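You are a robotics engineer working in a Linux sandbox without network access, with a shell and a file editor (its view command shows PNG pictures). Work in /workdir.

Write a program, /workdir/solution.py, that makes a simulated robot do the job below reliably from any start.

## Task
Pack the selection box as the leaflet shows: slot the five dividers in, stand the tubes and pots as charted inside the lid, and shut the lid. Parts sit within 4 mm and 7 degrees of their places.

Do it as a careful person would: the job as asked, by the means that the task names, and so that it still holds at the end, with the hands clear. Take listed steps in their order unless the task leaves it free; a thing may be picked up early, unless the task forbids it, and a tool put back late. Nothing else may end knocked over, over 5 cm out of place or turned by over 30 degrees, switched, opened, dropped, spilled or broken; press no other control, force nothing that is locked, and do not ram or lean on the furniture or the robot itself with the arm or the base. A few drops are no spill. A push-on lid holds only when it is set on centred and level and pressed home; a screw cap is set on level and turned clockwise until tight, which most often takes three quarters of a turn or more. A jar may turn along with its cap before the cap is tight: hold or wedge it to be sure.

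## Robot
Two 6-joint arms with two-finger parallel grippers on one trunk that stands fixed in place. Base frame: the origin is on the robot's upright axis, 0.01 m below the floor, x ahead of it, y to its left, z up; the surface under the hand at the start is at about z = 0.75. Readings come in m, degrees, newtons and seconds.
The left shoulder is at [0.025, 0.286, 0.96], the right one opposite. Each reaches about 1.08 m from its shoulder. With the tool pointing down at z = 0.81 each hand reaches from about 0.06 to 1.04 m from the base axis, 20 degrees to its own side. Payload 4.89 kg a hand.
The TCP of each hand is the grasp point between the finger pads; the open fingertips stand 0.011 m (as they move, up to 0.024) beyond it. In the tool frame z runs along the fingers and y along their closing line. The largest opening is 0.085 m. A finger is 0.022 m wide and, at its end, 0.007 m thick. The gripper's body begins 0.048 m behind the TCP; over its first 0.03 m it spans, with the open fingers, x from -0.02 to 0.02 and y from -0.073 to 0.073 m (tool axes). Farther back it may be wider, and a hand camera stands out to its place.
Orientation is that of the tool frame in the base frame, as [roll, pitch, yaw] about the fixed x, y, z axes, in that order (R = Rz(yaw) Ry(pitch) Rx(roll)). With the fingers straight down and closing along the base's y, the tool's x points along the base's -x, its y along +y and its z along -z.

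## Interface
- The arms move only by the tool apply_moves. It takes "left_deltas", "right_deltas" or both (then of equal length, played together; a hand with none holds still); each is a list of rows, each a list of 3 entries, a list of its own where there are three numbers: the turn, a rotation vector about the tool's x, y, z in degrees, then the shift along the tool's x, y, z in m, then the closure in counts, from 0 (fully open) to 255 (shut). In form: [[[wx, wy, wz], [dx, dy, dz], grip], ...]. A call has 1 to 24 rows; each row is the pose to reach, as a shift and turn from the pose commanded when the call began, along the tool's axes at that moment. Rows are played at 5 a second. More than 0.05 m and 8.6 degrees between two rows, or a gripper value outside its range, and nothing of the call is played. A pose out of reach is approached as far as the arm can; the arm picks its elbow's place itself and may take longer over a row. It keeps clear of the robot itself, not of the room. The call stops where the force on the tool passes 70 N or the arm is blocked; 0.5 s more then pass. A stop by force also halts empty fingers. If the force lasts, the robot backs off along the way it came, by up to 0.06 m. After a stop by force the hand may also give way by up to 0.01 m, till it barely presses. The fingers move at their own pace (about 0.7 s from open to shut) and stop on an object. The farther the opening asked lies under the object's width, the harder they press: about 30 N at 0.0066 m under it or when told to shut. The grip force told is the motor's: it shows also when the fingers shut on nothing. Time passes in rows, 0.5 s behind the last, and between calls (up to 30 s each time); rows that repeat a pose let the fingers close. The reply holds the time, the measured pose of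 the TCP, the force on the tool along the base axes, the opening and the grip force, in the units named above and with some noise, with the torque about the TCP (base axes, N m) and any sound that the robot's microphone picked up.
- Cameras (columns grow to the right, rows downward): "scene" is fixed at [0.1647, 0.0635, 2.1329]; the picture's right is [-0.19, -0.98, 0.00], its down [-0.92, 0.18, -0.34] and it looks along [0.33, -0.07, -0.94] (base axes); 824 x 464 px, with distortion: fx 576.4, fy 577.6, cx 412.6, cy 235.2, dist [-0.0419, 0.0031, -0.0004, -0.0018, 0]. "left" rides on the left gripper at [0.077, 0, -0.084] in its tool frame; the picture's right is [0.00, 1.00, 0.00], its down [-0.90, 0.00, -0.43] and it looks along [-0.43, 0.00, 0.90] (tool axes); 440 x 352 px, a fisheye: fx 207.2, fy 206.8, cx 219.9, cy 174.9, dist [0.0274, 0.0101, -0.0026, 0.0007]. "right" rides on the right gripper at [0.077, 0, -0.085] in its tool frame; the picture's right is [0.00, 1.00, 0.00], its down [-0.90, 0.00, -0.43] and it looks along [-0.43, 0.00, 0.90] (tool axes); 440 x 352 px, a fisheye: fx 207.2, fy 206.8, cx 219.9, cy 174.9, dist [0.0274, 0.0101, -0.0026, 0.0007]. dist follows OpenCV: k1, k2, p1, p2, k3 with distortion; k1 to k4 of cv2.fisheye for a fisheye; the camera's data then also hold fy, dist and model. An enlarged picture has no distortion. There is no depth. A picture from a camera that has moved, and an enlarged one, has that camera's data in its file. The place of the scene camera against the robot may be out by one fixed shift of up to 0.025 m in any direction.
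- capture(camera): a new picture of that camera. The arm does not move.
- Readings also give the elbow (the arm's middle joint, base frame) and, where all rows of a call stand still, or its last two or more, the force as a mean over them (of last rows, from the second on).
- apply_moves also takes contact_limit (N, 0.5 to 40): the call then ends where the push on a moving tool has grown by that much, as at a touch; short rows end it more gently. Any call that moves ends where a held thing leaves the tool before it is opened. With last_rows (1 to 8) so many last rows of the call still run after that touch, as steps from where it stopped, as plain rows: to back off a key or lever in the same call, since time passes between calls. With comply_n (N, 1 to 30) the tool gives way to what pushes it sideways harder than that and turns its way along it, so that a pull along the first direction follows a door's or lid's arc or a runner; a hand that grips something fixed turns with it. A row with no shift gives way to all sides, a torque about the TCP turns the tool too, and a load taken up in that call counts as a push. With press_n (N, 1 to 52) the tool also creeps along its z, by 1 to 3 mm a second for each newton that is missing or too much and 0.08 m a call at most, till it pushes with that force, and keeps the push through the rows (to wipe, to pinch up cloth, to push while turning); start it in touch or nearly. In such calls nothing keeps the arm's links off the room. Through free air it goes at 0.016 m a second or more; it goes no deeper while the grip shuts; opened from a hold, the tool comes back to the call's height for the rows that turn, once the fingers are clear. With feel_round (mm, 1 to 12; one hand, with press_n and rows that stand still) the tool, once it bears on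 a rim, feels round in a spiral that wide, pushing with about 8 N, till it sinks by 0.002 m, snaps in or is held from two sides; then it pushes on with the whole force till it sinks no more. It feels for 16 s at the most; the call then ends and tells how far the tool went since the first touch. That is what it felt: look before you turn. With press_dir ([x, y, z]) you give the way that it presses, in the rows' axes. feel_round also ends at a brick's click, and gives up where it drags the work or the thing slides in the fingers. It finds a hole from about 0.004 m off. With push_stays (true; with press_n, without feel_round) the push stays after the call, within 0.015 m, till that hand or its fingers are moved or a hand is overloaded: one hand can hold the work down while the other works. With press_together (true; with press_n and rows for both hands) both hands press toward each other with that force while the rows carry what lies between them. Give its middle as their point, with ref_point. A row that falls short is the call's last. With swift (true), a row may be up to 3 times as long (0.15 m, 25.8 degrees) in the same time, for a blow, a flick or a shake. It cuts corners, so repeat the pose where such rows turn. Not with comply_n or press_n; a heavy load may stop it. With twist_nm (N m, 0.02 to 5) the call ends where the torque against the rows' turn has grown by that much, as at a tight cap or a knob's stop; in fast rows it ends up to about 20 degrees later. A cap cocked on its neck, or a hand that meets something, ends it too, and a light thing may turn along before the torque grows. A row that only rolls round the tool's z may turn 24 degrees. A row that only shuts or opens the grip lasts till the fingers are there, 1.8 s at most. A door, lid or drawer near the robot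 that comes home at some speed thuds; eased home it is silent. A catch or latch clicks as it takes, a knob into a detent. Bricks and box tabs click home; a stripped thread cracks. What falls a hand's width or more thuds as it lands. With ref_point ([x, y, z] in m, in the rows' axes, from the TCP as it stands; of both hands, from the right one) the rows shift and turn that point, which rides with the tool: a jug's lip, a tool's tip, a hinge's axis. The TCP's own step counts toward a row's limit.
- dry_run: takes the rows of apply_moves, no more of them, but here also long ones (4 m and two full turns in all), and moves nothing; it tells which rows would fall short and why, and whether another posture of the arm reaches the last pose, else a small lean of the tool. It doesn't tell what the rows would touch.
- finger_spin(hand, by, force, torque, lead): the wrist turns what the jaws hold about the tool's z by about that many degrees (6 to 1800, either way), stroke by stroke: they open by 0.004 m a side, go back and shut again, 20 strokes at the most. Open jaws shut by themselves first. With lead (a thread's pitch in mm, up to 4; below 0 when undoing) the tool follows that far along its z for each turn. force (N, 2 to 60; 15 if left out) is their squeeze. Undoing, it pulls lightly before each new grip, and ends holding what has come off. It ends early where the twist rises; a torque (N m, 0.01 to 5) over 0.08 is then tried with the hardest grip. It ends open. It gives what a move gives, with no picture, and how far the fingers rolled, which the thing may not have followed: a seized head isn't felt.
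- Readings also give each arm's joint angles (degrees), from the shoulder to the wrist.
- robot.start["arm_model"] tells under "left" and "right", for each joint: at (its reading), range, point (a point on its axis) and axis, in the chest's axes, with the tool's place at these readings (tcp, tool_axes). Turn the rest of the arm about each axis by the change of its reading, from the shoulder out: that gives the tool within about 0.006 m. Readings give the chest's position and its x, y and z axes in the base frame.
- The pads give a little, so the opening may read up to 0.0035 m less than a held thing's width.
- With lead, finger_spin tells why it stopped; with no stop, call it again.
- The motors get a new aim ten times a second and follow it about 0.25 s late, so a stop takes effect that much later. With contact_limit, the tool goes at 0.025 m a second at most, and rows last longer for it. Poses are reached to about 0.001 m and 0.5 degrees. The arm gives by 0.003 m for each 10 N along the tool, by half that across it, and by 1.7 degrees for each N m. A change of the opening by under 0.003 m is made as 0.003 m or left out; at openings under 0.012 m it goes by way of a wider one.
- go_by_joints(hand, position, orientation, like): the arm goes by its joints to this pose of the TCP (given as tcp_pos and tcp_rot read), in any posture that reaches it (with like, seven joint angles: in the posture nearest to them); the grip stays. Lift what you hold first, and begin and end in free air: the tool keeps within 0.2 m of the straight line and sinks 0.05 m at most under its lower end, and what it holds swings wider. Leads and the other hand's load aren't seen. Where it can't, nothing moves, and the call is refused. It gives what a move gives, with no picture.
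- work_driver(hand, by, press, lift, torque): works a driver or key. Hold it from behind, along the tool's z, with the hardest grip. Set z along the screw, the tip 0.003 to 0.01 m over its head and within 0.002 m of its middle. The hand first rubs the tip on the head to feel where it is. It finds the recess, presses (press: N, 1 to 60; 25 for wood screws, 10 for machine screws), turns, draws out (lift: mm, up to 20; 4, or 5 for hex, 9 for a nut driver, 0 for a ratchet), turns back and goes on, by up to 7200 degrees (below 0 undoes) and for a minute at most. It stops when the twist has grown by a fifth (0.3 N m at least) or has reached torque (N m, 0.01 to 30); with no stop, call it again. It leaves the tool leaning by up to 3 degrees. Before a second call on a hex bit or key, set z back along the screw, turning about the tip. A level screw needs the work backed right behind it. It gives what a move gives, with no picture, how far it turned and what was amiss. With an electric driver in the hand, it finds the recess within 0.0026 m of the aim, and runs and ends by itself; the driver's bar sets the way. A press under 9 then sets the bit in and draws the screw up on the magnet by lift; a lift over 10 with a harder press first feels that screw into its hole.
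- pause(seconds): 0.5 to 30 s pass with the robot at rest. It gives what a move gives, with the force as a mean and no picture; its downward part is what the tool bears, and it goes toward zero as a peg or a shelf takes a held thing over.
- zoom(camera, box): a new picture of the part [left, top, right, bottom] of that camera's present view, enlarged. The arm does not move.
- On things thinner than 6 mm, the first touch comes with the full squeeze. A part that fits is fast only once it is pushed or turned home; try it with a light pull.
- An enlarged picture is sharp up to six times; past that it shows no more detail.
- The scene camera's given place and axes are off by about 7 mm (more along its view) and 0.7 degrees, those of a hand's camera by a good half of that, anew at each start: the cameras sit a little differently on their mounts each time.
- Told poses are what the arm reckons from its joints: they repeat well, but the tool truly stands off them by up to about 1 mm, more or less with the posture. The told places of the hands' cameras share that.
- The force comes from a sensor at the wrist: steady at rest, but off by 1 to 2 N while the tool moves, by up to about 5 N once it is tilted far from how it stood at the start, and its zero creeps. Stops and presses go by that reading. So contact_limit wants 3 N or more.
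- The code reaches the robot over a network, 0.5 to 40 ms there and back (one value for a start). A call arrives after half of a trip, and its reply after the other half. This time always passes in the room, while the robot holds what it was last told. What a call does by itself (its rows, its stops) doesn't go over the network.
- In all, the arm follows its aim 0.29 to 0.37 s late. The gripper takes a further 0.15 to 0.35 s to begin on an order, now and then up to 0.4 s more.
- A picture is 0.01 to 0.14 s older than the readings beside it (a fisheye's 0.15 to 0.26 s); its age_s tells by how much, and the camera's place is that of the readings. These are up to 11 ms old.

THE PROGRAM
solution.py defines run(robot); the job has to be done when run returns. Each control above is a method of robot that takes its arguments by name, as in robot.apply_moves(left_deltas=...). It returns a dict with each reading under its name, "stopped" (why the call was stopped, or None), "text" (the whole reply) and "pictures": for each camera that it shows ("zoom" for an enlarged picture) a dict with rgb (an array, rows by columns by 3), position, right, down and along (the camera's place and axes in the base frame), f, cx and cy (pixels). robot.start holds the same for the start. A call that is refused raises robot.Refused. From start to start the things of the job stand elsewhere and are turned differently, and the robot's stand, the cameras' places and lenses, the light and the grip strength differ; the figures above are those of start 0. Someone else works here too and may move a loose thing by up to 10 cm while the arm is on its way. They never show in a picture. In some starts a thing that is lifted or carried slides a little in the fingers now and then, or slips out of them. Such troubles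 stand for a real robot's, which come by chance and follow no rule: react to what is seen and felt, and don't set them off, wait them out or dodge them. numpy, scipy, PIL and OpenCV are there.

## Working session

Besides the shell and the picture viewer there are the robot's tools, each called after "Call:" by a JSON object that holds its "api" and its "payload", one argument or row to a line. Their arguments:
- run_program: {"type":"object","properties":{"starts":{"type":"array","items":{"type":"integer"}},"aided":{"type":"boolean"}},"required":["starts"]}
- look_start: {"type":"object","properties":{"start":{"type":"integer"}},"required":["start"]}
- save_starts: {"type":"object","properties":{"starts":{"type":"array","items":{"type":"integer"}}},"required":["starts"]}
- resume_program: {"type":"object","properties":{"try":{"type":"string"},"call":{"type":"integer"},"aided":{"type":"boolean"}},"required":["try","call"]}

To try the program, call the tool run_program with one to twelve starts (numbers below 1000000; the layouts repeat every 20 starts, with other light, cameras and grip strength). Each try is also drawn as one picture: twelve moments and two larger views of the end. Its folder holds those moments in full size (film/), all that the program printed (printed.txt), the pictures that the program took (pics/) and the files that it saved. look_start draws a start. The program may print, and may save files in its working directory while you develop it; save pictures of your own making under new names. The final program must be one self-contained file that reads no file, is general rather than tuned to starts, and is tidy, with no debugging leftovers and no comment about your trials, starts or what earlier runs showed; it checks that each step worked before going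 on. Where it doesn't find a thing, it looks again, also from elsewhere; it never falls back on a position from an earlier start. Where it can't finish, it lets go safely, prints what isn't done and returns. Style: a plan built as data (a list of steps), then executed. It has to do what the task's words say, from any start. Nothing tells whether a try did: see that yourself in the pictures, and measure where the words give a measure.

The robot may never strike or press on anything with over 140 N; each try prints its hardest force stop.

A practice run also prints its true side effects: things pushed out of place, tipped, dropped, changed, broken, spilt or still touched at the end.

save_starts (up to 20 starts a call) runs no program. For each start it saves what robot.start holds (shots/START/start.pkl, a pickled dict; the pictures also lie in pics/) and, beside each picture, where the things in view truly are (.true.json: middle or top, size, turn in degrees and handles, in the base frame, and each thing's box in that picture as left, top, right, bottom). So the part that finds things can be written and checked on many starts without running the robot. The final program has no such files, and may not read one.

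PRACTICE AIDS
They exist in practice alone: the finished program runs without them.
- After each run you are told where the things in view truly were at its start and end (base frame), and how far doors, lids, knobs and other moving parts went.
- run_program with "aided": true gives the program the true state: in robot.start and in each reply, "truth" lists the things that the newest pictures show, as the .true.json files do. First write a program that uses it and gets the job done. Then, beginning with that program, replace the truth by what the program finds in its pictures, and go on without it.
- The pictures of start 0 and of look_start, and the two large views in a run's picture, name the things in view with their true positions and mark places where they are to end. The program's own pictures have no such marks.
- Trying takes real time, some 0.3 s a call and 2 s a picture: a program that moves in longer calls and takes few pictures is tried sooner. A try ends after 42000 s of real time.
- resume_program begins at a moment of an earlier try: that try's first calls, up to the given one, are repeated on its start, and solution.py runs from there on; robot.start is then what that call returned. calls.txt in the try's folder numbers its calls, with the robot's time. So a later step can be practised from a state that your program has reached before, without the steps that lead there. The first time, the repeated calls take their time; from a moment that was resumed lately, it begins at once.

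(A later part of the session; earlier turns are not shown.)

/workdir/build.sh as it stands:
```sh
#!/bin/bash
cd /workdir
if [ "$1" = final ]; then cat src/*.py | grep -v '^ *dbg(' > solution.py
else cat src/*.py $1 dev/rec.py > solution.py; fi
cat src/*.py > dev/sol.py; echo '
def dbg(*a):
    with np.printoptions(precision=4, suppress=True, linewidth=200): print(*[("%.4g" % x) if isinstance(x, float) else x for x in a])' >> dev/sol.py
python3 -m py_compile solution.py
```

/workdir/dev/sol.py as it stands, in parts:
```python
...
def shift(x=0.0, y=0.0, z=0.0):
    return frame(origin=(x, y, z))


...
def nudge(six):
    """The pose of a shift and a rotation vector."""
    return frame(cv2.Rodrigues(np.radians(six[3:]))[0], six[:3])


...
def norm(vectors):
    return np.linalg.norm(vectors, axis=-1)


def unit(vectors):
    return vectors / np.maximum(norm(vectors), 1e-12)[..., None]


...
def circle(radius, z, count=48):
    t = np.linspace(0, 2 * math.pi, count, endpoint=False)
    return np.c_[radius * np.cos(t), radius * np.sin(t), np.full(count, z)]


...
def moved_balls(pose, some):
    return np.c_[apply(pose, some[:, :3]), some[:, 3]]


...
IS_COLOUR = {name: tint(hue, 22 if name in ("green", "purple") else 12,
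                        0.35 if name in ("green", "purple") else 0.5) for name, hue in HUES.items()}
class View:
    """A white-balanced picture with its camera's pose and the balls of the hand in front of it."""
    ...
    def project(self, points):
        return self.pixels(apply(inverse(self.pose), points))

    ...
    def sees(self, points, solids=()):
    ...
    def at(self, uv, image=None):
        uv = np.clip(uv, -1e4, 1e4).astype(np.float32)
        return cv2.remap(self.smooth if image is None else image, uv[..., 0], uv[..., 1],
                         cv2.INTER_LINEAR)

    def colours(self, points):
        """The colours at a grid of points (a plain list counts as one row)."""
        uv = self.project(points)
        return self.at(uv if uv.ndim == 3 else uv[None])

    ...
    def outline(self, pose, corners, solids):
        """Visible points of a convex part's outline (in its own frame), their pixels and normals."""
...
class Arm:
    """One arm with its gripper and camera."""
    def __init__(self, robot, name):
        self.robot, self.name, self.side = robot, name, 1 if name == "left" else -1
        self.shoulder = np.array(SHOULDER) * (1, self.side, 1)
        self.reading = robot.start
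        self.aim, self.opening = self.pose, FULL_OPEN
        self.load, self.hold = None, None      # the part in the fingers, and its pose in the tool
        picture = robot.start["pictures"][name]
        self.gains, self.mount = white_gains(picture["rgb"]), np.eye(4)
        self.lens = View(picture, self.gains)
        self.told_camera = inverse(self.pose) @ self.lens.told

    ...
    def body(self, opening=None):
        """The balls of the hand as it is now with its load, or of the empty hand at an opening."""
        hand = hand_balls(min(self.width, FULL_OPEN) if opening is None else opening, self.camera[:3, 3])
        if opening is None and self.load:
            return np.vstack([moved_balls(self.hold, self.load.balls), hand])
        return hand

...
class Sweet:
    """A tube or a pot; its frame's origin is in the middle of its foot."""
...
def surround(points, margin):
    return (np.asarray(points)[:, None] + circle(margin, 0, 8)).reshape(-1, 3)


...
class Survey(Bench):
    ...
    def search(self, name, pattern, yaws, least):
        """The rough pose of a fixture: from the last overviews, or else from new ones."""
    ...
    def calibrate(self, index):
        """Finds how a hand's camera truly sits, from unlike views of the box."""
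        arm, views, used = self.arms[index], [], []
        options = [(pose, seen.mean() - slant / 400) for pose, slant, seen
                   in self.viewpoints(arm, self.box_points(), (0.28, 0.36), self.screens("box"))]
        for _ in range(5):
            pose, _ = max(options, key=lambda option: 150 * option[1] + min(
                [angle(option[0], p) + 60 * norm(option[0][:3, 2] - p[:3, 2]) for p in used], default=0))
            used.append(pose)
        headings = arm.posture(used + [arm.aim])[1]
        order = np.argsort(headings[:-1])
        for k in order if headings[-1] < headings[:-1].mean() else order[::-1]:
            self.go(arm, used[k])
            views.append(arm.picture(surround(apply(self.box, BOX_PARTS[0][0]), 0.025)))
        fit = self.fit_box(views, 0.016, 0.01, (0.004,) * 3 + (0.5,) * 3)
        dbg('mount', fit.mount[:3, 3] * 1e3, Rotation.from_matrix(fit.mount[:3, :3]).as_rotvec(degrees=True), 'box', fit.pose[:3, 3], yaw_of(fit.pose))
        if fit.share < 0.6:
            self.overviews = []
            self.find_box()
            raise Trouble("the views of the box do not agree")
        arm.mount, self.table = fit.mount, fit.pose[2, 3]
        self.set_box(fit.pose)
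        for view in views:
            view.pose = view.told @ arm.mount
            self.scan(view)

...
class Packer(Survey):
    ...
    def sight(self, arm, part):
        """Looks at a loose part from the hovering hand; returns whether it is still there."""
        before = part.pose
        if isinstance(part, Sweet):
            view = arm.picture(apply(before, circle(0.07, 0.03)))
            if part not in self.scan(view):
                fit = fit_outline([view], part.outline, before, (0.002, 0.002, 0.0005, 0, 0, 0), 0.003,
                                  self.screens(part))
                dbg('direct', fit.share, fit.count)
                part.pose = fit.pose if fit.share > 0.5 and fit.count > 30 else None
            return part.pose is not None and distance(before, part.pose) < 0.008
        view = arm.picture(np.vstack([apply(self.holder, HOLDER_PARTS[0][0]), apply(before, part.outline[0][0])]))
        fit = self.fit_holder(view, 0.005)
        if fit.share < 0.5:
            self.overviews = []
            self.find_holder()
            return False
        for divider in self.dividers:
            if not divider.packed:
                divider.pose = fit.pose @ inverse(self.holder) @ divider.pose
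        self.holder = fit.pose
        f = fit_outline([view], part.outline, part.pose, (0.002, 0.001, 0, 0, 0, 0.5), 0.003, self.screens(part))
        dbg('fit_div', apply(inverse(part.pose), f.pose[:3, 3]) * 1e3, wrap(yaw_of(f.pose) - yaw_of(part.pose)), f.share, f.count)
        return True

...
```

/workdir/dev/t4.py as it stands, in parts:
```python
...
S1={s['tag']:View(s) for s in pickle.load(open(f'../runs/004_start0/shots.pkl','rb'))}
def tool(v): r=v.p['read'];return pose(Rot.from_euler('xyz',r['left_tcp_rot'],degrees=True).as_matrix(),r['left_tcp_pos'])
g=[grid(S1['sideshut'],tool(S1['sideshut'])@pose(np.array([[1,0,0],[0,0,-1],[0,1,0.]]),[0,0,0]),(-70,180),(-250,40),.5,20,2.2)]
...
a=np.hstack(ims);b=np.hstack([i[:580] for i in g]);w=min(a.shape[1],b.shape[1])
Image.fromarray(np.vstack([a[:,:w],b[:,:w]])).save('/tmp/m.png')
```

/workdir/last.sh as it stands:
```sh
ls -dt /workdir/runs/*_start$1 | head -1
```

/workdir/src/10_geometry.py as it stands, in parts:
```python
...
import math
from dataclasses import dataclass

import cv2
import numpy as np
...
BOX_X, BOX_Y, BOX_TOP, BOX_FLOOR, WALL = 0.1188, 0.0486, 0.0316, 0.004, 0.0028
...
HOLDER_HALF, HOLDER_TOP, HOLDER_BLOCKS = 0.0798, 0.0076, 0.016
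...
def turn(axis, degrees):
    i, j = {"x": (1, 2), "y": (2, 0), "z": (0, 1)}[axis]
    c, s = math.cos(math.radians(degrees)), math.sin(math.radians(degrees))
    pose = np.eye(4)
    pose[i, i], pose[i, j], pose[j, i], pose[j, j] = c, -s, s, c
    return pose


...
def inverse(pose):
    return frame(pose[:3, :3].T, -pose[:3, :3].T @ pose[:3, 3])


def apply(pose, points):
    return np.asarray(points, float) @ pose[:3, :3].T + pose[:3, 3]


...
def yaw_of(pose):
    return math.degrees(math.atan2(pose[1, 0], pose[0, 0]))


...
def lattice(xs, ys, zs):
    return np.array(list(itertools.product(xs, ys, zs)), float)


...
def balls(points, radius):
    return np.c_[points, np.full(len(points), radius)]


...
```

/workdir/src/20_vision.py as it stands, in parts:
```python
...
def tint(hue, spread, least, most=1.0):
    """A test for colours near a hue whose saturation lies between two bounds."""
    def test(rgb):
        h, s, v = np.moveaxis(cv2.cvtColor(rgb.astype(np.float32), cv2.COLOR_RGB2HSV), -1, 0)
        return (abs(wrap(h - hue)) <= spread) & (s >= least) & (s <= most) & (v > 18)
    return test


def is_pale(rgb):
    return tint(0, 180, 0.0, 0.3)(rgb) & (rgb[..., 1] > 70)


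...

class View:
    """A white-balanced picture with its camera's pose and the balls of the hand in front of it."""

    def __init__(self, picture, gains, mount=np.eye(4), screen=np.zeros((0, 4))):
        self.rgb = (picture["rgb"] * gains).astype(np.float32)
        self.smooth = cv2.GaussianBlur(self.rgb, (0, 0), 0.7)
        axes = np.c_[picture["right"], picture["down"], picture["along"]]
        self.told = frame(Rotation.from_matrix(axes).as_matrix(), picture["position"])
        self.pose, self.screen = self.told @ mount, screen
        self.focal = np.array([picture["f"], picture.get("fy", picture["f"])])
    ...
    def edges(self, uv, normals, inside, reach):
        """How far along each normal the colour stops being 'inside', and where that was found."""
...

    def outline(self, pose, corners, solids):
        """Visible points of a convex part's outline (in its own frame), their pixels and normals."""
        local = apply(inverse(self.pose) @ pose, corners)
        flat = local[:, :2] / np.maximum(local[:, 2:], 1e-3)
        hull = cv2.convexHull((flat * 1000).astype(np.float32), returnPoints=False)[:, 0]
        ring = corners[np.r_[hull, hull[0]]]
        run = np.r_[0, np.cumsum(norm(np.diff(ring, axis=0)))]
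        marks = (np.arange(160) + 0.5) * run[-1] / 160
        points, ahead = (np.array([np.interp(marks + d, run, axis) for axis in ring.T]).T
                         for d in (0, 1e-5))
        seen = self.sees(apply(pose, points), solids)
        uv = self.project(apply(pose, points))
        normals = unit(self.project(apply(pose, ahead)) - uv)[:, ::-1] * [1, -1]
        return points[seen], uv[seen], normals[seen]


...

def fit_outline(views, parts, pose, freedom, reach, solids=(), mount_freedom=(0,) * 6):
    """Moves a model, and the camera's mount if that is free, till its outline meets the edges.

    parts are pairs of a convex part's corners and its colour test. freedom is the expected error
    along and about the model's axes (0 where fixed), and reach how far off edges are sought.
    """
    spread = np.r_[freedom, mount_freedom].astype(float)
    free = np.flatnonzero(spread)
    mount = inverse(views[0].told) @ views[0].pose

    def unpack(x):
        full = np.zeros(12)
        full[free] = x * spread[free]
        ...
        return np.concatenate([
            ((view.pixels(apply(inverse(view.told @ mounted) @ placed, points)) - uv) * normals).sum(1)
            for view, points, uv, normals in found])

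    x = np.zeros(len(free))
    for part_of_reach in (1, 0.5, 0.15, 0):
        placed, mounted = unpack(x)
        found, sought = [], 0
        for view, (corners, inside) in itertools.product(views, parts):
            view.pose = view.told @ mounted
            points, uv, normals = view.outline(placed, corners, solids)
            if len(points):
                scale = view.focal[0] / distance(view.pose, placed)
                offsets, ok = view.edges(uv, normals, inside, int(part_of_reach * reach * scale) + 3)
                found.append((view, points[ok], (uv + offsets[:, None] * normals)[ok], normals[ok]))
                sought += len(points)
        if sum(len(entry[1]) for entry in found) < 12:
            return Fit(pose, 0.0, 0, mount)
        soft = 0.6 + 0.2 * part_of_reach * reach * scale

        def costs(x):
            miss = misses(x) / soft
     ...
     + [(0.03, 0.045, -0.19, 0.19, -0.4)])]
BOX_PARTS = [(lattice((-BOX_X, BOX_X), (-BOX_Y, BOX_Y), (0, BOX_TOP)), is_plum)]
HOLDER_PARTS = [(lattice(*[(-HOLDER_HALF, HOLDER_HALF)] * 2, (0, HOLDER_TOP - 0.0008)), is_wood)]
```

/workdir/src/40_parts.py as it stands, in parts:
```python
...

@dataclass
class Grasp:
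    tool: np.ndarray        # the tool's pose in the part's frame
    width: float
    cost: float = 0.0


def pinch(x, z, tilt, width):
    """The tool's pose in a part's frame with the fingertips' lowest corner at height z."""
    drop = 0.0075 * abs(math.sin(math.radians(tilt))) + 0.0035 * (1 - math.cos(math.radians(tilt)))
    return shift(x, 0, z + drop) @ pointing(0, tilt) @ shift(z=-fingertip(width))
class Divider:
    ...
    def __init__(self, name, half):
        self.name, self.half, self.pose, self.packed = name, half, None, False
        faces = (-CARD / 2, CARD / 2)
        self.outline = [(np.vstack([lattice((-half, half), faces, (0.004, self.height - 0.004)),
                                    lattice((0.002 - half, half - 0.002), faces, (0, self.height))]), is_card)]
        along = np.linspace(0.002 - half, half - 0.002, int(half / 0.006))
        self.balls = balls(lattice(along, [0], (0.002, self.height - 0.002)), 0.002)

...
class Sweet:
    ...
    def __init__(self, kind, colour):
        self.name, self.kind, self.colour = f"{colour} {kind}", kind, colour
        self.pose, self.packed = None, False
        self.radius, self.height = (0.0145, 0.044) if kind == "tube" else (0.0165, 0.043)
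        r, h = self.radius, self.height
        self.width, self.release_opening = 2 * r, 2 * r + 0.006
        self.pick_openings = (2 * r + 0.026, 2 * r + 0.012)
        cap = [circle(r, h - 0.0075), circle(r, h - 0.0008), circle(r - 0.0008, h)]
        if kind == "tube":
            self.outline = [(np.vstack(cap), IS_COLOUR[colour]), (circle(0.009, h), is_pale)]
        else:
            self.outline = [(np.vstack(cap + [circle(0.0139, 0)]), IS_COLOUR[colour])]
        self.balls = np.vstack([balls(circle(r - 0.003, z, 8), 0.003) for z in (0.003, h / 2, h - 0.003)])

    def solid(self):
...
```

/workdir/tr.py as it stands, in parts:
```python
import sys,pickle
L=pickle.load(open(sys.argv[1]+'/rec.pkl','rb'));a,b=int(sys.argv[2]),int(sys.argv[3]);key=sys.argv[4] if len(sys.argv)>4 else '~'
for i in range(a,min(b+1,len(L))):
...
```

```bash
cd /workdir; for s in 0 1 3; do echo == $s; grep -v -e cand -e chart -e missing -e 'as much as' -e gripped -e search $(./last.sh $s)/log.txt | cut -c1-150 | awk -v s=$s '(s==0 && NR<60) || /PLACED|FAIL|LOST|fell|MOVED|LID|lid|!|cpu|in_hand/' ; done
```

```text
== 0
[4] fit_box [ 7.0907 17.8886  5.5529] 3.283 1 103
[4] fit_box [-0.0071  0.0466  0.2472] -0.02397 1 160
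[20] fit_box [ 0.8227 -1.4196 -0.8411] -0.1802 0.99 792
[20] mount [ 0.6442 -2.5405  3.9822] [0.033  0.3272 0.2475] box [0.6783 0.0408 0.75  ] -64.92
[38] fit_box [-0.5477 -0.0727  0.1841] -0.01177 0.9731 723
[38] mount [ 0.2473 -4.8585 -0.9253] [-0.4965 -0.1189  0.2066] box [0.6781 0.0413 0.7501] -64.93
[41] fit_holder [-0.0022 -2.5017  0.5959] 0.6431 0.8625 138
[41] filled [np.float64(1.8), np.float64(1.73), np.float64(1.8), np.float64(4.93)]
[48] PLAN long divider left 3.388 tilt 0 -0.045 -50.36 0.022
[52] fit_holder [-0.6276 -0.2692 -0.3264] 0.06107 0.7789 74
[52] fit_div [0.0759 0.2831 0.    ] 0.05178 0.6125 98
[58] fit_box [ 1.2521 -0.2577  0.1418] -0.002976 0.9053 86
[60] in_hand long divider [ 1.0572 -0.0197 -0.8242] [ 0.0408 -0.9668 -0.0964] 0.5217 60 TRUE [ 0.7 -0.4  0.6] tilt 0
[63] seat [-0.7841 -0.0877 -0.6215] [ 0.2 -0.1  0.9] 0.0023
[67] PLACED long divider [-0.1 -0.3 -0.3] tilt 0
[67] PLAN short divider left 2.996 tilt 0 0.021 39.7 0.022
[70] fit_holder [ 0.9613 -0.1845  0.2621] -0.1568 0.982 109
[70] fit_div [0.4687 0.1125 0.    ] 0.07451 0.85 136
[76] fit_box [ 0.0584 -0.1439  0.0134] -0.0135 0.975 117
[78] in_hand short divider [ 1.2122 -0.0178 -3.4251] [ 0.0835  0.2233 -0.104 ] 0.8214 92 TRUE [ 0.3  0.  -0.7] tilt 0
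[81] seat [-0.3425 -0.0997  0.0651] [ 0.1 -0.3  1.2] 0.0023
[85] PLACED short divider [-0.7 -0.2 -0.3] tilt 0
[85] PLAN short divider left 2.935 tilt 0 0.021 39.55 0.022
[88] fit_holder [-0.0356  0.2426 -0.0547] 0.09097 0.8938 101
[88] fit_div [ 0.496  -0.0644  0.    ] 0.03308 0.8625 138
[94] fit_box [ 0.2074  0.3305 -0.2598] -0.05173 1 148
[96] in_hand short divider [ 0.1156 -0.2635 -3.7975] [ 0.0813 -0.0225 -0.1204] 0.8509 97 TRUE [-0.9  0.2 -0.5] tilt 0
[99] seat [ 0.527  -0.0459  0.7249] [-0.4 -0.2  0.5] 0.0023
[103] PLACED short divider [-1.1 -0.7 -0. ] tilt 0
[103] PLAN short divider left 2.941 tilt 0 0.021 39.64 0.022
[106] fit_holder [ 0.1355 -0.0122  0.2095] 0.02389 0.9504 134
[106] fit_div [ 0.6299 -0.204   0.    ] -0.0003444 0.8812 141
[112] fit_box [-0.1622 -0.1789  0.2447] -0.01294 0.9932 147
[114] in_hand short divider [ 0.1701  0.4246 -3.8472] [-0.0154  0.064  -0.1159] 0.8938 101 TRUE [-0.5  0.2 -0.9] tilt 0
[117] seat [ 0.1826 -0.0953  0.3802] [ 0.1 -0.1  0.3] 0.0023
[121] PLACED short divider [-0.6 -0.5 -0.3] tilt 0
[121] PLAN short divider left 2.947 tilt 0 0.021 39.66 0.022
[124] fit_holder [-0.1062  0.2931  0.0414] 0.01181 0.8993 125
[124] fit_div [ 0.5897 -0.2641  0.    ] 0.03646 0.8375 134
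[130] fit_box [0.4106 0.2113 0.1032] 0.005821 0.9917 119
[132] in_hand short divider [ 0.9905 -0.2625 -3.8996] [ 0.0563 -0.1334 -0.1245] 0.9375 105 TRUE [ 0.2 -0.7 -0.9] tilt 0
[135] seat [ 0.5439 -0.2973  0.277 ] [-0.3  0.   0.5] 0.0023
[139] PLACED short divider [ 0.5 -0.3 -0.4] tilt 0
[139] PLAN green tube left 2.397 tilt 0 -2.836e-18 30 0.055
[148] fit_box [-0.042  -0.0227  0.0511] 0.05109 1 114
[150] in_hand green tube [-0.2859 -0.3521 -0.3898] [ 0.0503 -0.1953 -0.    ] 0.8172 219 TRUE [-1.4 -0.2 -0.6] tilt 0
[153] seat [0.0953 0.0137 0.3075] [ 0.1 -0.2  0.9] 0.0289
[157] PLACED green tube [-0.2 -1.3 -0.4] tilt 0
[157] PLAN purple tube right 5.515 tilt 8 -0.0002225 0.01909 0.055
[167] fit_box [ 0.2636  0.2399 -0.5684] 0.03168 0.9927 136
[169] in_hand purple tube [-0.233   0.4399 -0.2787] [-0.2142  0.2453  0.    ] 0.7918 213 TRUE [-0.8  0.2 -0.2] tilt 0
[172] seat [0.2067 0.2314 0.6233] [-0.7 -1.2  3.7] 0.0289
[176] PLACED purple tube [-0.3 -0.3  0.1] tilt 0
[176] PLAN red tube right 5.227 tilt 8 -0.0002225 0.04921 0.055
[185] fit_box [ 0.1995 -0.0812 -0.1198] -0.0005473 1 128
[187] in_hand red tube [-0.1298  0.1527 -0.5564] [-0.0942  0.007   0.    ] 0.6692 178 TRUE [ 0.1  0.4 -1.2] tilt 0
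[190] seat [0.1618 0.4361 1.0431] [-0.1 -0.5  0.7] 0.0289
[194] PLACED red tube [-0.8  0.1  0.3] tilt 0
[194] PLAN orange tube right 5.279 tilt 8 -0.0002225 0.0004569 0.055
[205] in_hand orange tube [ 0.1517  0.3121 -0.8385] [-0.2091 -0.2821 -0.    ] 0.8052 215 TRUE [-0.2  0.6 -1.2] tilt 0
[212] PLACED orange tube [-0.1 -0.3  0.1] tilt 0
[223] in_hand yellow tube [-0.9024  0.1147 -0.2831] [-0.1055  0.2581  0.    ] 0.8708 236 TRUE [ 0.2  0.5 -1.1] tilt 0
[230] PLACED yellow tube [-0.7 -0.   0.5] tilt 0
[233] MOVED red pot
[239] MOVED red pot
[245] MOVED red pot
[251] MOVED red pot
[251] FAIL red pot not found
[263] in_hand orange pot [ 0.141   0.1745 -0.4412] [-0.1509  2.5278 -0.    ] 0.8136 96 TRUE [-1.1  0.3  1.9] tilt 0
[270] PLACED orange pot [ 0.3 -1.3 -0.3] tilt 0
[273] MOVED yellow pot
[279] MOVED yellow pot
[285] MOVED yellow pot
[291] MOVED yellow pot
[291] FAIL yellow pot not found
[302] in_hand green pot [ 0.5797  0.6152 -0.6397] [0.0368 2.0542 0.    ] 0.7203 85 TRUE [-1.5  0.7  1.6] tilt 0
[309] PLACED green pot [-0.3 -1.  -0.6] tilt 0
[312] MOVED purple pot
[318] MOVED purple pot
[324] MOVED purple pot
[330] MOVED purple pot
[330] FAIL purple pot not found
[333] LID right 0 35
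[342] cpu 33.48
== 1
[79] in_hand long divider [ 0.2966  0.0905 -1.4748] [-0.2036 -0.7541 -0.0618] 0.8205 64 TRUE [-0.2 -0.1 -0.5] tilt 0
[86] PLACED long divider [ 0.7  0.4 -0.1] tilt 0
[97] in_hand short divider [ 1.7702  0.1419 -3.6996] [-0.465   0.3363 -0.2162] 0.8687 86 TRUE [0.4 0.4 0. ] tilt 0
[104] PLACED short divider [ 1.3 -0.2 -0.2] tilt 0
[115] in_hand short divider [ 0.9326  0.2458 -2.6692] [-0.3153  0.1765 -0.1443] 0.84 84 TRUE [ 0.   0.1 -0.7] tilt 0
[122] PLACED short divider [ 0.3 -0.7 -0. ] tilt 0
[133] in_hand short divider [ 1.427   0.0591 -2.7795] [-0.3222  0.2962 -0.1095] 0.7576 75 TRUE [ 0.4  0.  -0.5] tilt 0
[140] PLACED short divider [-0.2  0.1 -0.1] tilt 0
[151] in_hand short divider [ 0.7931  0.2969 -1.9894] [-0.1372  0.9314 -0.112 ] 0.6832 69 TRUE [-0.1 -0.3 -0. ] tilt 0
[158] PLACED short divider [ 0.4 -0.2 -0. ] tilt 0
[172] in_hand green tube [ 0.2495 -0.0473  0.0167] [-0.0355  0.0078  0.    ] 0.8302 220 TRUE [-0.4 -0.4 -0.8] tilt 0
[179] PLACED green tube [-0.4 -1.1 -0.6] tilt 0
[190] in_hand purple tube [-0.5698 -0.2545  0.7766] [ 0.0488  0.3674 -0.    ] 0.8872 236 TRUE [-0.9  0.4 -0.1] tilt 0
[197] PLACED purple tube [-0.2 -0.3 -0.6] tilt 0
[208] in_hand red tube [-0.5376  0.0288  0.6879] [-0.1159  0.5504 -0.    ] 0.8872 236 TRUE [-0.7  0.1 -1. ] tilt 0
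[215] PLACED red tube [ 0.3 -0.4 -1. ] tilt 0
[226] in_hand orange tube [-0.408   0.0853 -0.5292] [-0.1003  0.299  -0.    ] 0.917 243 TRUE [-1.3  0.2 -1.8] tilt 0
[233] PLACED orange tube [ 0.7 -1.6 -0.7] tilt 0
[236] MOVED yellow tube
[250] MOVED yellow tube
[263] MOVED yellow tube
[277] MOVED yellow tube
[277] FAIL yellow tube not found
[281] MOVED red pot
[293] MOVED red pot
[299] MOVED red pot
[305] MOVED red pot
[305] FAIL red pot not found
[311] MOVED orange pot
[336] in_hand orange pot [-0.6633 -0.0145 -2.8645] [-0.1289  3.6176 -0.    ] 0.8291 97 TRUE [-3.  -0.2  0.6] tilt 0
[343] PLACED orange pot [ 0.7 -2.3 -0.5] tilt 0
[357] in_hand yellow pot [-0.6626  0.3603 -0.0512] [0.0621 3.0736 0.    ] 0.7983 95 TRUE [-2.4 -0.7  0.3] tilt 1
[364] PLACED yellow pot [-1.8 -1.9 -1. ] tilt 0
[364] FAIL green pot no grip
[367] MOVED purple pot
[376] MOVED purple pot
[385] MOVED purple pot
[394] MOVED purple pot
[394] FAIL purple pot not found
[397] LID right 0 8
[406] cpu 33.21
== 3
[67] in_hand long divider [-0.1301 -0.1699 -1.032 ] [-0.1755 -1.0503 -0.1578] 0.6667 36 TRUE [-0.6 -0.5 -1. ] tilt 0
[74] PLACED long divider [-1.1  0.5 -0.5] tilt 0
[86] in_hand short divider [ 0.3032  0.08   -1.7858] [-0.1988 -1.4844 -0.1225] 0.7426 75 TRUE [-0.2  0.  -0. ] tilt 0
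[93] PLACED short divider [ 1.3  0.3 -0.6] tilt 0
[104] in_hand short divider [-0.0238  0.4716 -1.8371] [-0.179  -0.6098 -0.1547] 0.7157 73 TRUE [-0.7  0.2 -0.1] tilt 0
[111] PLACED short divider [ 0.7  0.2 -0.6] tilt 0
[123] in_hand short divider [ 0.0352  0.0965 -1.6255] [-0.1832 -0.1688 -0.1195] 0.9703 98 TRUE [ 0.  -0.5 -0.6] tilt 0
[130] PLACED short divider [-0.9 -0.2 -0.2] tilt 0
[145] in_hand short divider [-0.6408  0.0756 -2.5683] [-0.0091 -0.9702 -0.1179] 0.9519 99 TRUE [-0.6 -0.9 -1. ] tilt 0
[152] PLACED short divider [ 0.3  0.  -0.8] tilt 0
[163] in_hand green tube [-2.8854  0.0141  3.1729] [ 0.0575  2.0112 -0.    ] 0.4981 130 TRUE [-0.6 -0.1  0.4] tilt 0
[170] PLACED green tube [-1.   0.7 -1. ] tilt 0
[181] in_hand purple tube [-0.1808 -0.2678  0.0952] [0.0417 0.5683 0.    ] 0.7753 207 TRUE [-0.3 -0.3 -1.4] tilt 0
[188] PLACED purple tube [ 0.2  1.  -0.9] tilt 0
[199] in_hand red tube [-0.2584  0.1885 -0.2109] [ 0.0803  0.107  -0.    ] 0.7472 201 TRUE [-1.  -0.4 -1.2] tilt 0
[206] PLACED red tube [ 0.3  1.  -0.8] tilt 0
[217] in_hand orange tube [-0.2957 -0.2081  0.4965] [-0.2051  0.1074  0.    ] 0.7416 198 TRUE [-0.5 -0.1 -0.3] tilt 0
[224] PLACED orange tube [-0.6  0.1 -0.8] tilt 0
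[235] in_hand yellow tube [ 0.2812 -0.3417 -0.2151] [-0.0682  0.2859  0.    ] 0.7143 190 TRUE [ 0.1 -0.  -1. ] tilt 0
[242] PLACED yellow tube [-0.5  1.2 -0.9] tilt 0
[246] MOVED red pot
[252] MOVED red pot
[258] MOVED red pot
[264] MOVED red pot
[264] FAIL red pot not found
[275] in_hand orange pot [ 0.5179  0.011  -1.5101] [-0.1177  2.4179  0.    ] 0.7705 94 TRUE [-2.4 -0.4  0.2] tilt 0
[282] PLACED orange pot [-0.5  1.7 -0.4] tilt 0
[285] MOVED yellow pot
[291] MOVED yellow pot
[297] MOVED yellow pot
[303] MOVED yellow pot
[303] FAIL yellow pot not found
[306] MOVED green pot
[329] in_hand green pot [ 0.6816 -0.1234 -1.4409] [ 0.2015  3.2501 -0.    ] 0.6333 76 TRUE [-1.6  0.3  0.8] tilt 0
[336] PLACED green pot [-0.1  2.2 -0.4] tilt 0
[347] in_hand purple pot [ 1.1144 -0.3061 -2.3111] [-0.0122  3.1538 -0.    ] 0.595 72 TRUE [-1.4  0.4  1.1] tilt 0
[354] PLACED purple pot [-1.2  1.6 -0.5] tilt 0
[357] LID left 0 47
[367] cpu 27.58
```

```bash
cd /workdir && cat > dev/views.py <<'EOF'
import sys,pickle,glob,re; sys.path[:0]=['dev','.']
from sol import *
import sol
class Run:
    def __init__(s,d):
        s.d=d; s.L=pickle.load(open(d+'/rec.pkl','rb')); s.log=open(d+'/log.txt').read().split('\n')
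        fs=sorted([f for f in glob.glob(d+'/pics/*.png') if '/000_' not in f],key=lambda f:int(f.split('/')[-1].split('_')[0]))
        s.idx=[i for i,(n,k,r) in enumerate(s.L) if i and r.get('pictures')]
        s.file=dict(zip(s.idx,fs)); s.mount={}
        for l in s.log:
            m=re.match(r'\[(\d+)\] mount \[(.*?)\] \[(.*?)\]',l)
            if m: s.mount[s.L[int(m[1])][1]['camera']]=nudge(np.r_[np.fromstring(m[2],sep=' ')/1e3,np.fromstring(m[3],sep=' ')])
        class R: start=s.L[0][2]
        s.robot=R(); s.arms={n:Arm(R(),n) for n in('left','right')}
        for n,m in s.mount.items(): s.arms[n].mount=m
    def arm(s,i):
        a=s.arms[s.L[i][1]['camera']]; j=i
        while 'left_tcp_pos' not in s.L[j][2]: j-=1
        a.reading=s.L[j][2]; a.aim=a.pose; return a
    def view(s,i):
        a=s.arm(i); p=dict(list(s.L[i][2]['pictures'].values())[0]); p['rgb']=cv2.imread(s.file[i])[...,::-1]
        return View(p,a.gains,a.mount,moved_balls(a.pose,a.body(min(a.width,.085))[:-1]))
    def truth(s,i,name):
        w=name.split(); return [t for t in s.L[i][2].get('truth') or [] if all(x in t['name'] for x in w)]
    def lines(s,pat):
        return [(int(l[1:l.index(']')]),l) for l in s.log if l.startswith('[') and re.search(pat,l)]
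def draw(v,items=(),text=''):
    im=np.ascontiguousarray(np.clip(v.rgb,0,255).astype(np.uint8)[...,::-1])
    for pose,parts,col in items:
        for part in parts:
            for u in v.outline(pose,part[0],[])[1]: cv2.circle(im,tuple(int(round(x)) for x in u),0,col,-1)
    cv2.putText(im,text,(3,14),0,.5,(0,255,255),1); return im
def sheet(ims,cols=3,scale=1,out='/tmp/m.png'):
    h=max(i.shape[0] for i in ims);w=max(i.shape[1] for i in ims)
    ims=[cv2.copyMakeBorder(i,0,h-i.shape[0],0,w-i.shape[1],0) for i in ims]
    while len(ims)%cols: ims.append(ims[0]*0)
    m=np.vstack([np.hstack(ims[i:i+cols]) for i in range(0,len(ims),cols)])
    cv2.imwrite(out,cv2.resize(m,None,fx=scale,fy=scale,interpolation=cv2.INTER_AREA))
EOF
cat > dev/t7.py <<'EOF'
from views import *
ims=[]
for d,i,n in (('0',233,'red pot'),('0',263,'orange pot'),('0',273,'yellow pot'),('0',312,'purple pot'),('1',236,'yellow tube'),('3',163,'green tube')):
    r=Run('runs/009_start'+d); v=r.view(i); t=r.truth(i,n)[0]; s=Sweet(*n.split()[::-1])
    ims.append(draw(v,[(shift(*t['centre'])@shift(z=-s.height/2),s.outline,(255,255,0))],n))
    print([l for k,l in r.lines('cand|direct') if k==i])
sheet(ims)
EOF
python3 dev/t7.py
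```

```text
['[233]   cand red pot [ 0.6627 -0.2138  0.7501] 0.3812 61', '[233] direct 0.35 56']
[]
['[273]   cand yellow pot [0.5273 0.0147 0.7487] 0.4375 70', '[273] direct 0.4437 71']
['[312]   cand purple pot [ 0.6467 -0.1518  0.7502] 0.2938 47', '[312] direct 0.3625 58']
['[236]   cand red pot [ 0.9538 -0.1638  0.7492] 0.5897 23', '[236] direct 0 0']
[]
```

View /tmp/m.png

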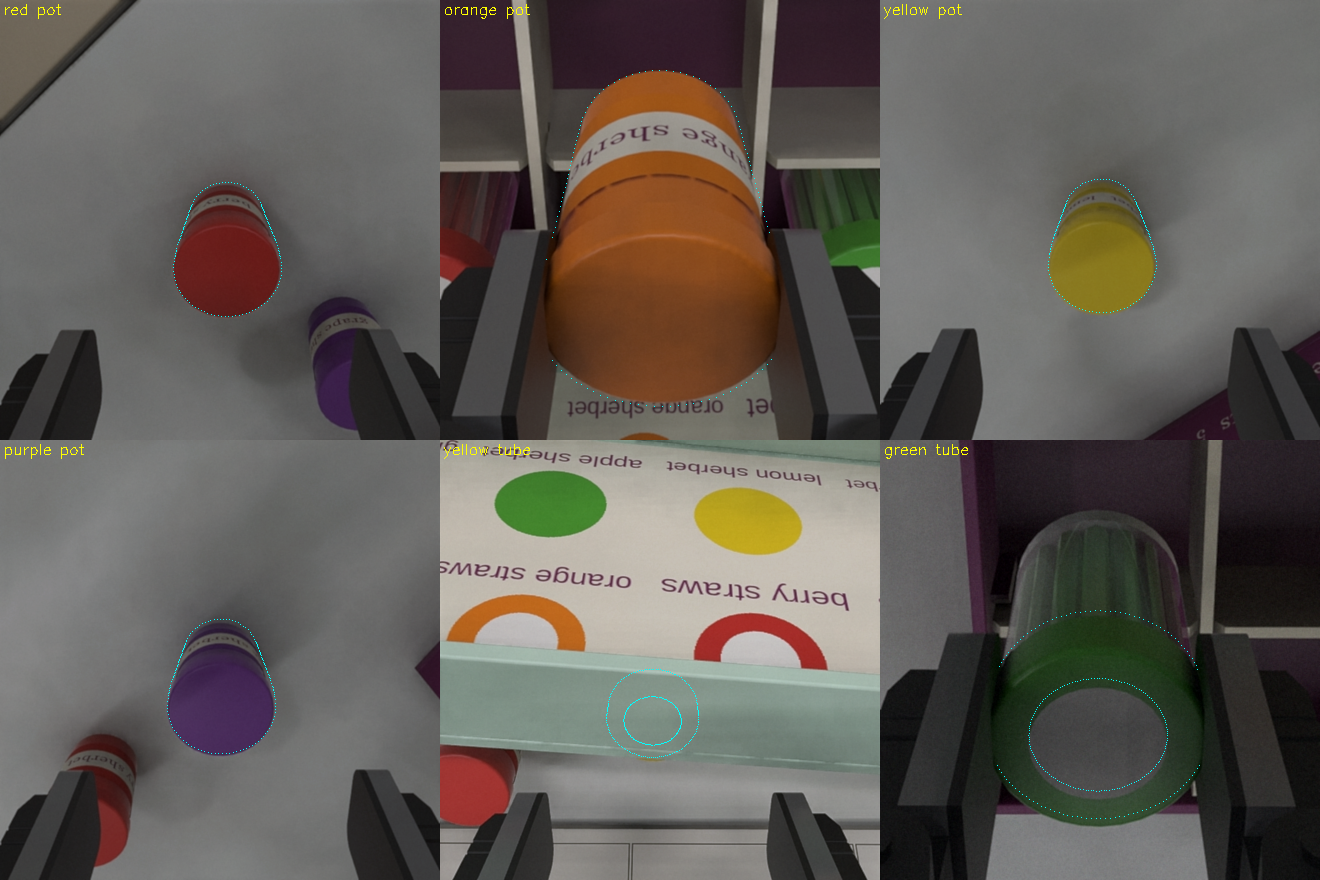

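```bash
cd /workdir && cat > dev/t8.py <<'EOF'
from views import *
# ortho side views of sweets from the most oblique, best resolved pictures
C=[]
for d in '013':
    r=Run('runs/009_start'+d)
    for i in r.idx:
        if i<40: continue
        v=None
        for t in r.truth(i,'pot')+r.truth(i,'tube'):
            if 'size' not in t: continue
            v=v or r.view(i); c=np.array(t['centre']); ray=c-v.eye
            if not v.sees(surround([c+(0,0,.02),c-(0,0,.02)],.02)).all(): continue
            sl=np.degrees(np.arccos(-unit(ray)[2])); res=v.focal[0]/norm(ray)/1e3
            if IS_COLOUR[t['name'].split()[0]](v.colours(c+circle(.012,.021))).mean()<.9: continue
            C.append((np.sin(np.radians(sl))**3*res,sl,res,d,i,t['name'],c,v))
ims=[]
for kind in('pot','tube'):
  for _,sl,res,d,i,n,c,v in sorted([x for x in C if kind in x[5]],key=lambda x:-x[0])[:3]:
    print(sl,res,d,i,n)
    side=unit(np.cross(c-v.eye,(0,0,1))); u,z=np.meshgrid(np.arange(-.022,.022,.0001),np.arange(.055,-.012,-.0001))
    h=.043 if kind=='pot' else .044
    im=np.ascontiguousarray(np.clip(v.at(v.project(c-(0,0,h/2)+u[...,None]*side+z[...,None]*(0,0,1)),v.rgb)*1.3,0,255).astype(np.uint8)[...,::-1])
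    for k in range(0,46,5):
        for x in (-165,-150,-130,130,150,165): cv2.circle(im,(220+x,550-k*10),1,(255,255,0),-1)
    ims.append(im)
sheet(ims,6,.6)
EOF
python3 dev/t8.py
```

```text
33.95600449857506 4.534234597646075 1 364 yellow sherbet pot
57.574951271123446 1.1062371685793404 3 179 orange sherbet pot
29.697497074119067 4.63267434554745 0 270 orange sherbet pot
30.596622421898722 4.838534275293273 0 212 orange straw tube
30.380814559236164 4.826755988217689 0 194 red straw tube
30.230645868995413 4.815111411012514 0 176 purple straw tube
```

View /tmp/m.png

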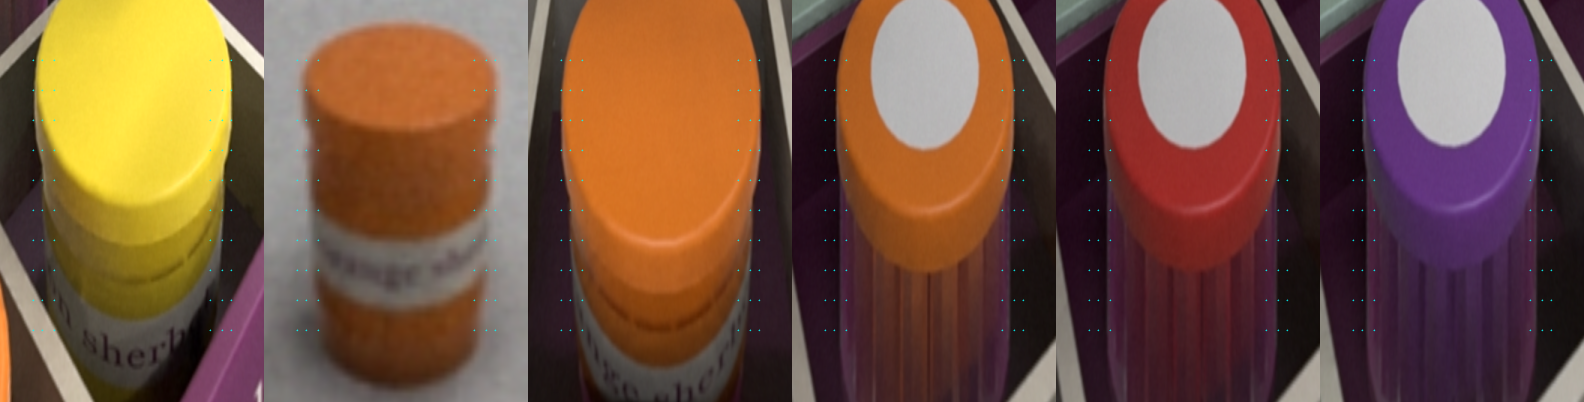

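```bash
cd /workdir && python3 - <<'EOF'
s=open('src/20_vision.py').read()
s=s.replace('''def is_pale(rgb):
    return tint(0, 180, 0.0, 0.3)(rgb) & (rgb[..., 1] > 70)
''','''def is_pale(rgb):
    return tint(0, 180, 0.0, 0.3)(rgb) & (rgb[..., 1] > 45)
''')
s=s.replace('''class View:
''','''@dataclass
class Shape:
    """A convex body of one colour. Between the heights 'blank' its outline shows no clean edge."""
    corners: np.ndarray
    colour: Callable
    blank: tuple = (0.0, 0.0)


class View:
''')
s=s.replace('''    def outline(self, pose, corners, solids):
        """Visible points of a convex part's outline (in its own frame), their pixels and normals."""
        local = apply(inverse(self.pose) @ pose, corners)''','''    def outline(self, pose, shape, solids):
        """Visible points of a shape's outline (in its own frame), their pixels and normals."""
        local = apply(inverse(self.pose) @ pose, shape.corners)''')
s=s.replace("ring = corners[np.r_[hull, hull[0]]]","ring = shape.corners[np.r_[hull, hull[0]]]")
s=s.replace('''        seen = self.sees(apply(pose, points), solids)
        uv =''','''        seen = self.sees(apply(pose, points), solids)
        seen &= (points[:, 2] <= shape.blank[0]) | (points[:, 2] >= shape.blank[1])
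        uv =''')
s=s.replace("def fit_outline(views, parts,","def fit_outline(views, shapes,")
s=s.replace('''    parts are pairs of a convex part's corners and its colour test. freedom is the expected error
    along and about the model's axes (0 where fixed), and reach how far off edges are sought.''','''    freedom is the expected error along and about the model's axes (0 where fixed), and reach is
    how far off the edges are sought.''')
s=s.replace("for view, (corners, inside) in itertools.product(views, parts):","for view, shape in itertools.product(views, shapes):")
s=s.replace("view.outline(placed, corners, solids)","view.outline(placed, shape, solids)").replace("view.edges(uv, normals, inside, int(","view.edges(uv, normals, shape.colour, int(")
s=s.replace("BOX_PARTS = [(lattice((-BOX_X, BOX_X), (-BOX_Y, BOX_Y), (0, BOX_TOP)), is_plum)]","BOX_SHAPE = Shape(lattice((-BOX_X, BOX_X), (-BOX_Y, BOX_Y), (0, BOX_TOP)), is_plum)")
s=s.replace("HOLDER_PARTS = [(lattice(*[(-HOLDER_HALF, HOLDER_HALF)] * 2, (0, HOLDER_TOP - 0.0008)), is_wood)]","HOLDER_SHAPE = Shape(lattice(*[(-HOLDER_HALF, HOLDER_HALF)] * 2, (0, HOLDER_TOP - 0.0008)), is_wood)")
open('src/20_vision.py','w').write(s)
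s=open('src/10_geometry.py').read()
s=s.replace("from dataclasses import dataclass\n","from dataclasses import dataclass\nfrom typing import Callable\n")
open('src/10_geometry.py','w').write(s)
for f in ('60_survey','70_pack'):
    s=open(f'src/{f}.py').read()
    s=s.replace('BOX_PARTS[0][0]','BOX_SHAPE.corners').replace('HOLDER_PARTS[0][0]','HOLDER_SHAPE.corners').replace('BOX_PARTS','[BOX_SHAPE]').replace('HOLDER_PARTS','[HOLDER_SHAPE]').replace('part.outline[0][0]','part.shapes[0].corners').replace('.outline,','.shapes,')
    open(f'src/{f}.py','w').write(s)
s=open('src/40_parts.py').read()
s=s.replace('''self.outline = [(np.vstack([lattice((-half, half), faces, (0.004, self.height - 0.004)),
                                    lattice((0.002 - half, half - 0.002), faces, (0, self.height))]), is_card)]''','''self.shapes = [Shape(np.vstack([lattice((-half, half), faces, (0.004, self.height)),
                                        lattice((0.002 - half, half - 0.002), faces, [0])]), is_card)]''')
a=s.index("        cap = [circle"); b=s.index("        self.balls = np.vstack([balls(circle(r - 0.003")
s=s[:a]+'''        cap = [circle(r, h - 0.0075), circle(r, h - 0.0008), circle(r - 0.0008, h)]
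        if kind == "tube":
            self.shapes = [Shape(np.vstack(cap + [circle(0.0123, 0.002)]), IS_COLOUR[colour], (0, 0.035)),
                           Shape(circle(0.009, h), is_pale)]
        else:
            self.shapes = [Shape(np.vstack(cap + [circle(0.0128, 0)]), IS_COLOUR[colour], (0.011, 0.035))]
'''+s[b:]
open('src/40_parts.py','w').write(s)
s=open('dev/views.py').read().replace('part[0],[]','part,[]'); open('dev/views.py','w').write(s)
EOF
./build.sh dev/e3.py; cat > dev/t9.py <<'EOF'
from views import *
R=[Run('runs/009_start'+d) for d in '013']
def cases(kind):
  for r in R:
    for i,l in r.lines('in_hand|PLACED|MOVED'):
        w=l.split(); n=w[2]+' '+w[3]
        if w[3]!=kind or not r.truth(i,n): continue
        yield r,i,w[1],n
for kind,variants in (('pot',(.0122,.0126,.013,.0134)),('tube',(0,))):
  V=[(r.view(i),r.arm(i).pose,r.truth(i,n)[0],tag,n) for r,i,tag,n in cases(kind)]
  for f in variants:
    out={}
    for v,tool,t,tag,n in V:
        s=Sweet(*n.split()[::-1])
        if f: s.shapes[0].corners[-48:]=circle(f,0)
        pose=shift(*t['centre'])@shift(z=-s.height/2)@turn('z',yaw_of(tool)+180)
        fit=fit_outline([v],s.shapes,pose,(.003,.001,.003,.3,3,0) if tag=='in_hand' else (.003,.003,.0005,0,0,0),.005)
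        out.setdefault(tag,[]).append(np.r_[apply(inverse(pose),fit.pose[:3,3])*1e3,Rotation.from_matrix((inverse(pose)@fit.pose)[:3,:3]).as_rotvec(degrees=True)[1],fit.share])
    for tag,o in out.items(): print(kind,f,tag,len(o),np.round(np.median(o,0),2),np.round(np.std(o,0),2),np.round(np.sort(np.array(o)[:,-1])[:6],2))
ims=[]
for r in R[:2]:
  for i,l in r.lines('in_hand.*div')[:2]+r.lines('PLACED.*div')[1:2]: ims.append(draw(r.view(i)))
sheet(ims)
EOF
python3 dev/t9.py
```

```text
pot 0.0122 MOVED 30 [ 1.44 -0.13 -1.04  0.    0.61] [0.46 0.28 0.26 0.   0.09] [0.44 0.45 0.46 0.47 0.55 0.55]
pot 0.0122 in_hand 7 [-1.74 -0.01  3.3  -0.47  0.79] [0.38 0.6  0.99 0.81 0.06] [0.76 0.76 0.77 0.79 0.87 0.89]
pot 0.0122 PLACED 7 [ 1.31 -0.01 -0.75  0.    0.63] [0.49 0.26 0.27 0.   0.07] [0.51 0.53 0.54 0.63 0.65 0.68]
pot 0.0126 MOVED 30 [ 1.28 -0.1  -0.88  0.    0.53] [0.46 0.28 0.23 0.   0.08] [0.44 0.45 0.46 0.47 0.48 0.49]
pot 0.0126 in_hand 7 [-1.07 -0.06  2.61 -0.68  0.93] [0.35 0.6  1.14 1.03 0.11] [0.7  0.74 0.82 0.93 0.94 0.98]
pot 0.0126 PLACED 7 [ 1.31 -0.01 -0.76  0.    0.6 ] [0.51 0.27 0.27 0.   0.07] [0.51 0.53 0.55 0.6  0.66 0.67]
pot 0.013 MOVED 30 [ 1.24 -0.11 -0.77  0.    0.53] [0.45 0.26 0.22 0.   0.05] [0.44 0.45 0.45 0.47 0.5  0.5 ]
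pot 0.013 in_hand 7 [-0.52 -0.05  2.17 -1.38  0.96] [0.31 0.58 1.05 1.   0.07] [0.78 0.85 0.95 0.96 0.97 0.98]
pot 0.013 PLACED 7 [ 1.28 -0.01 -0.76  0.    0.59] [0.52 0.27 0.25 0.   0.06] [0.5  0.52 0.56 0.59 0.64 0.64]
pot 0.0134 MOVED 30 [ 1.29 -0.11 -0.75  0.    0.53] [0.42 0.26 0.17 0.   0.05] [0.44 0.45 0.46 0.47 0.47 0.49]
pot 0.0134 in_hand 7 [ 0.58 -0.13  0.5  -0.51  0.93] [0.4  0.6  0.78 0.39 0.08] [0.75 0.81 0.91 0.93 0.93 0.96]
pot 0.0134 PLACED 7 [ 1.28 -0.01 -0.65  0.    0.58] [0.51 0.27 0.23 0.   0.06] [0.52 0.52 0.53 0.58 0.61 0.62]
tube 0 in_hand 14 [ 0.69 -0.06  0.64  0.06  1.  ] [0.53 0.29 0.4  0.19 0.12] [0.54 0.96 0.97 0.98 0.98 1.  ]
tube 0 PLACED 14 [ 0.57 -0.09  0.71  0.    0.99] [0.59 0.27 0.26 0.   0.02] [0.93 0.94 0.96 0.97 0.98 0.98]
tube 0 MOVED 4 [0. 0. 0. 0. 0.] [1.95 0.04 0.04 0.   0.04] [0.   0.   0.   0.09]
```

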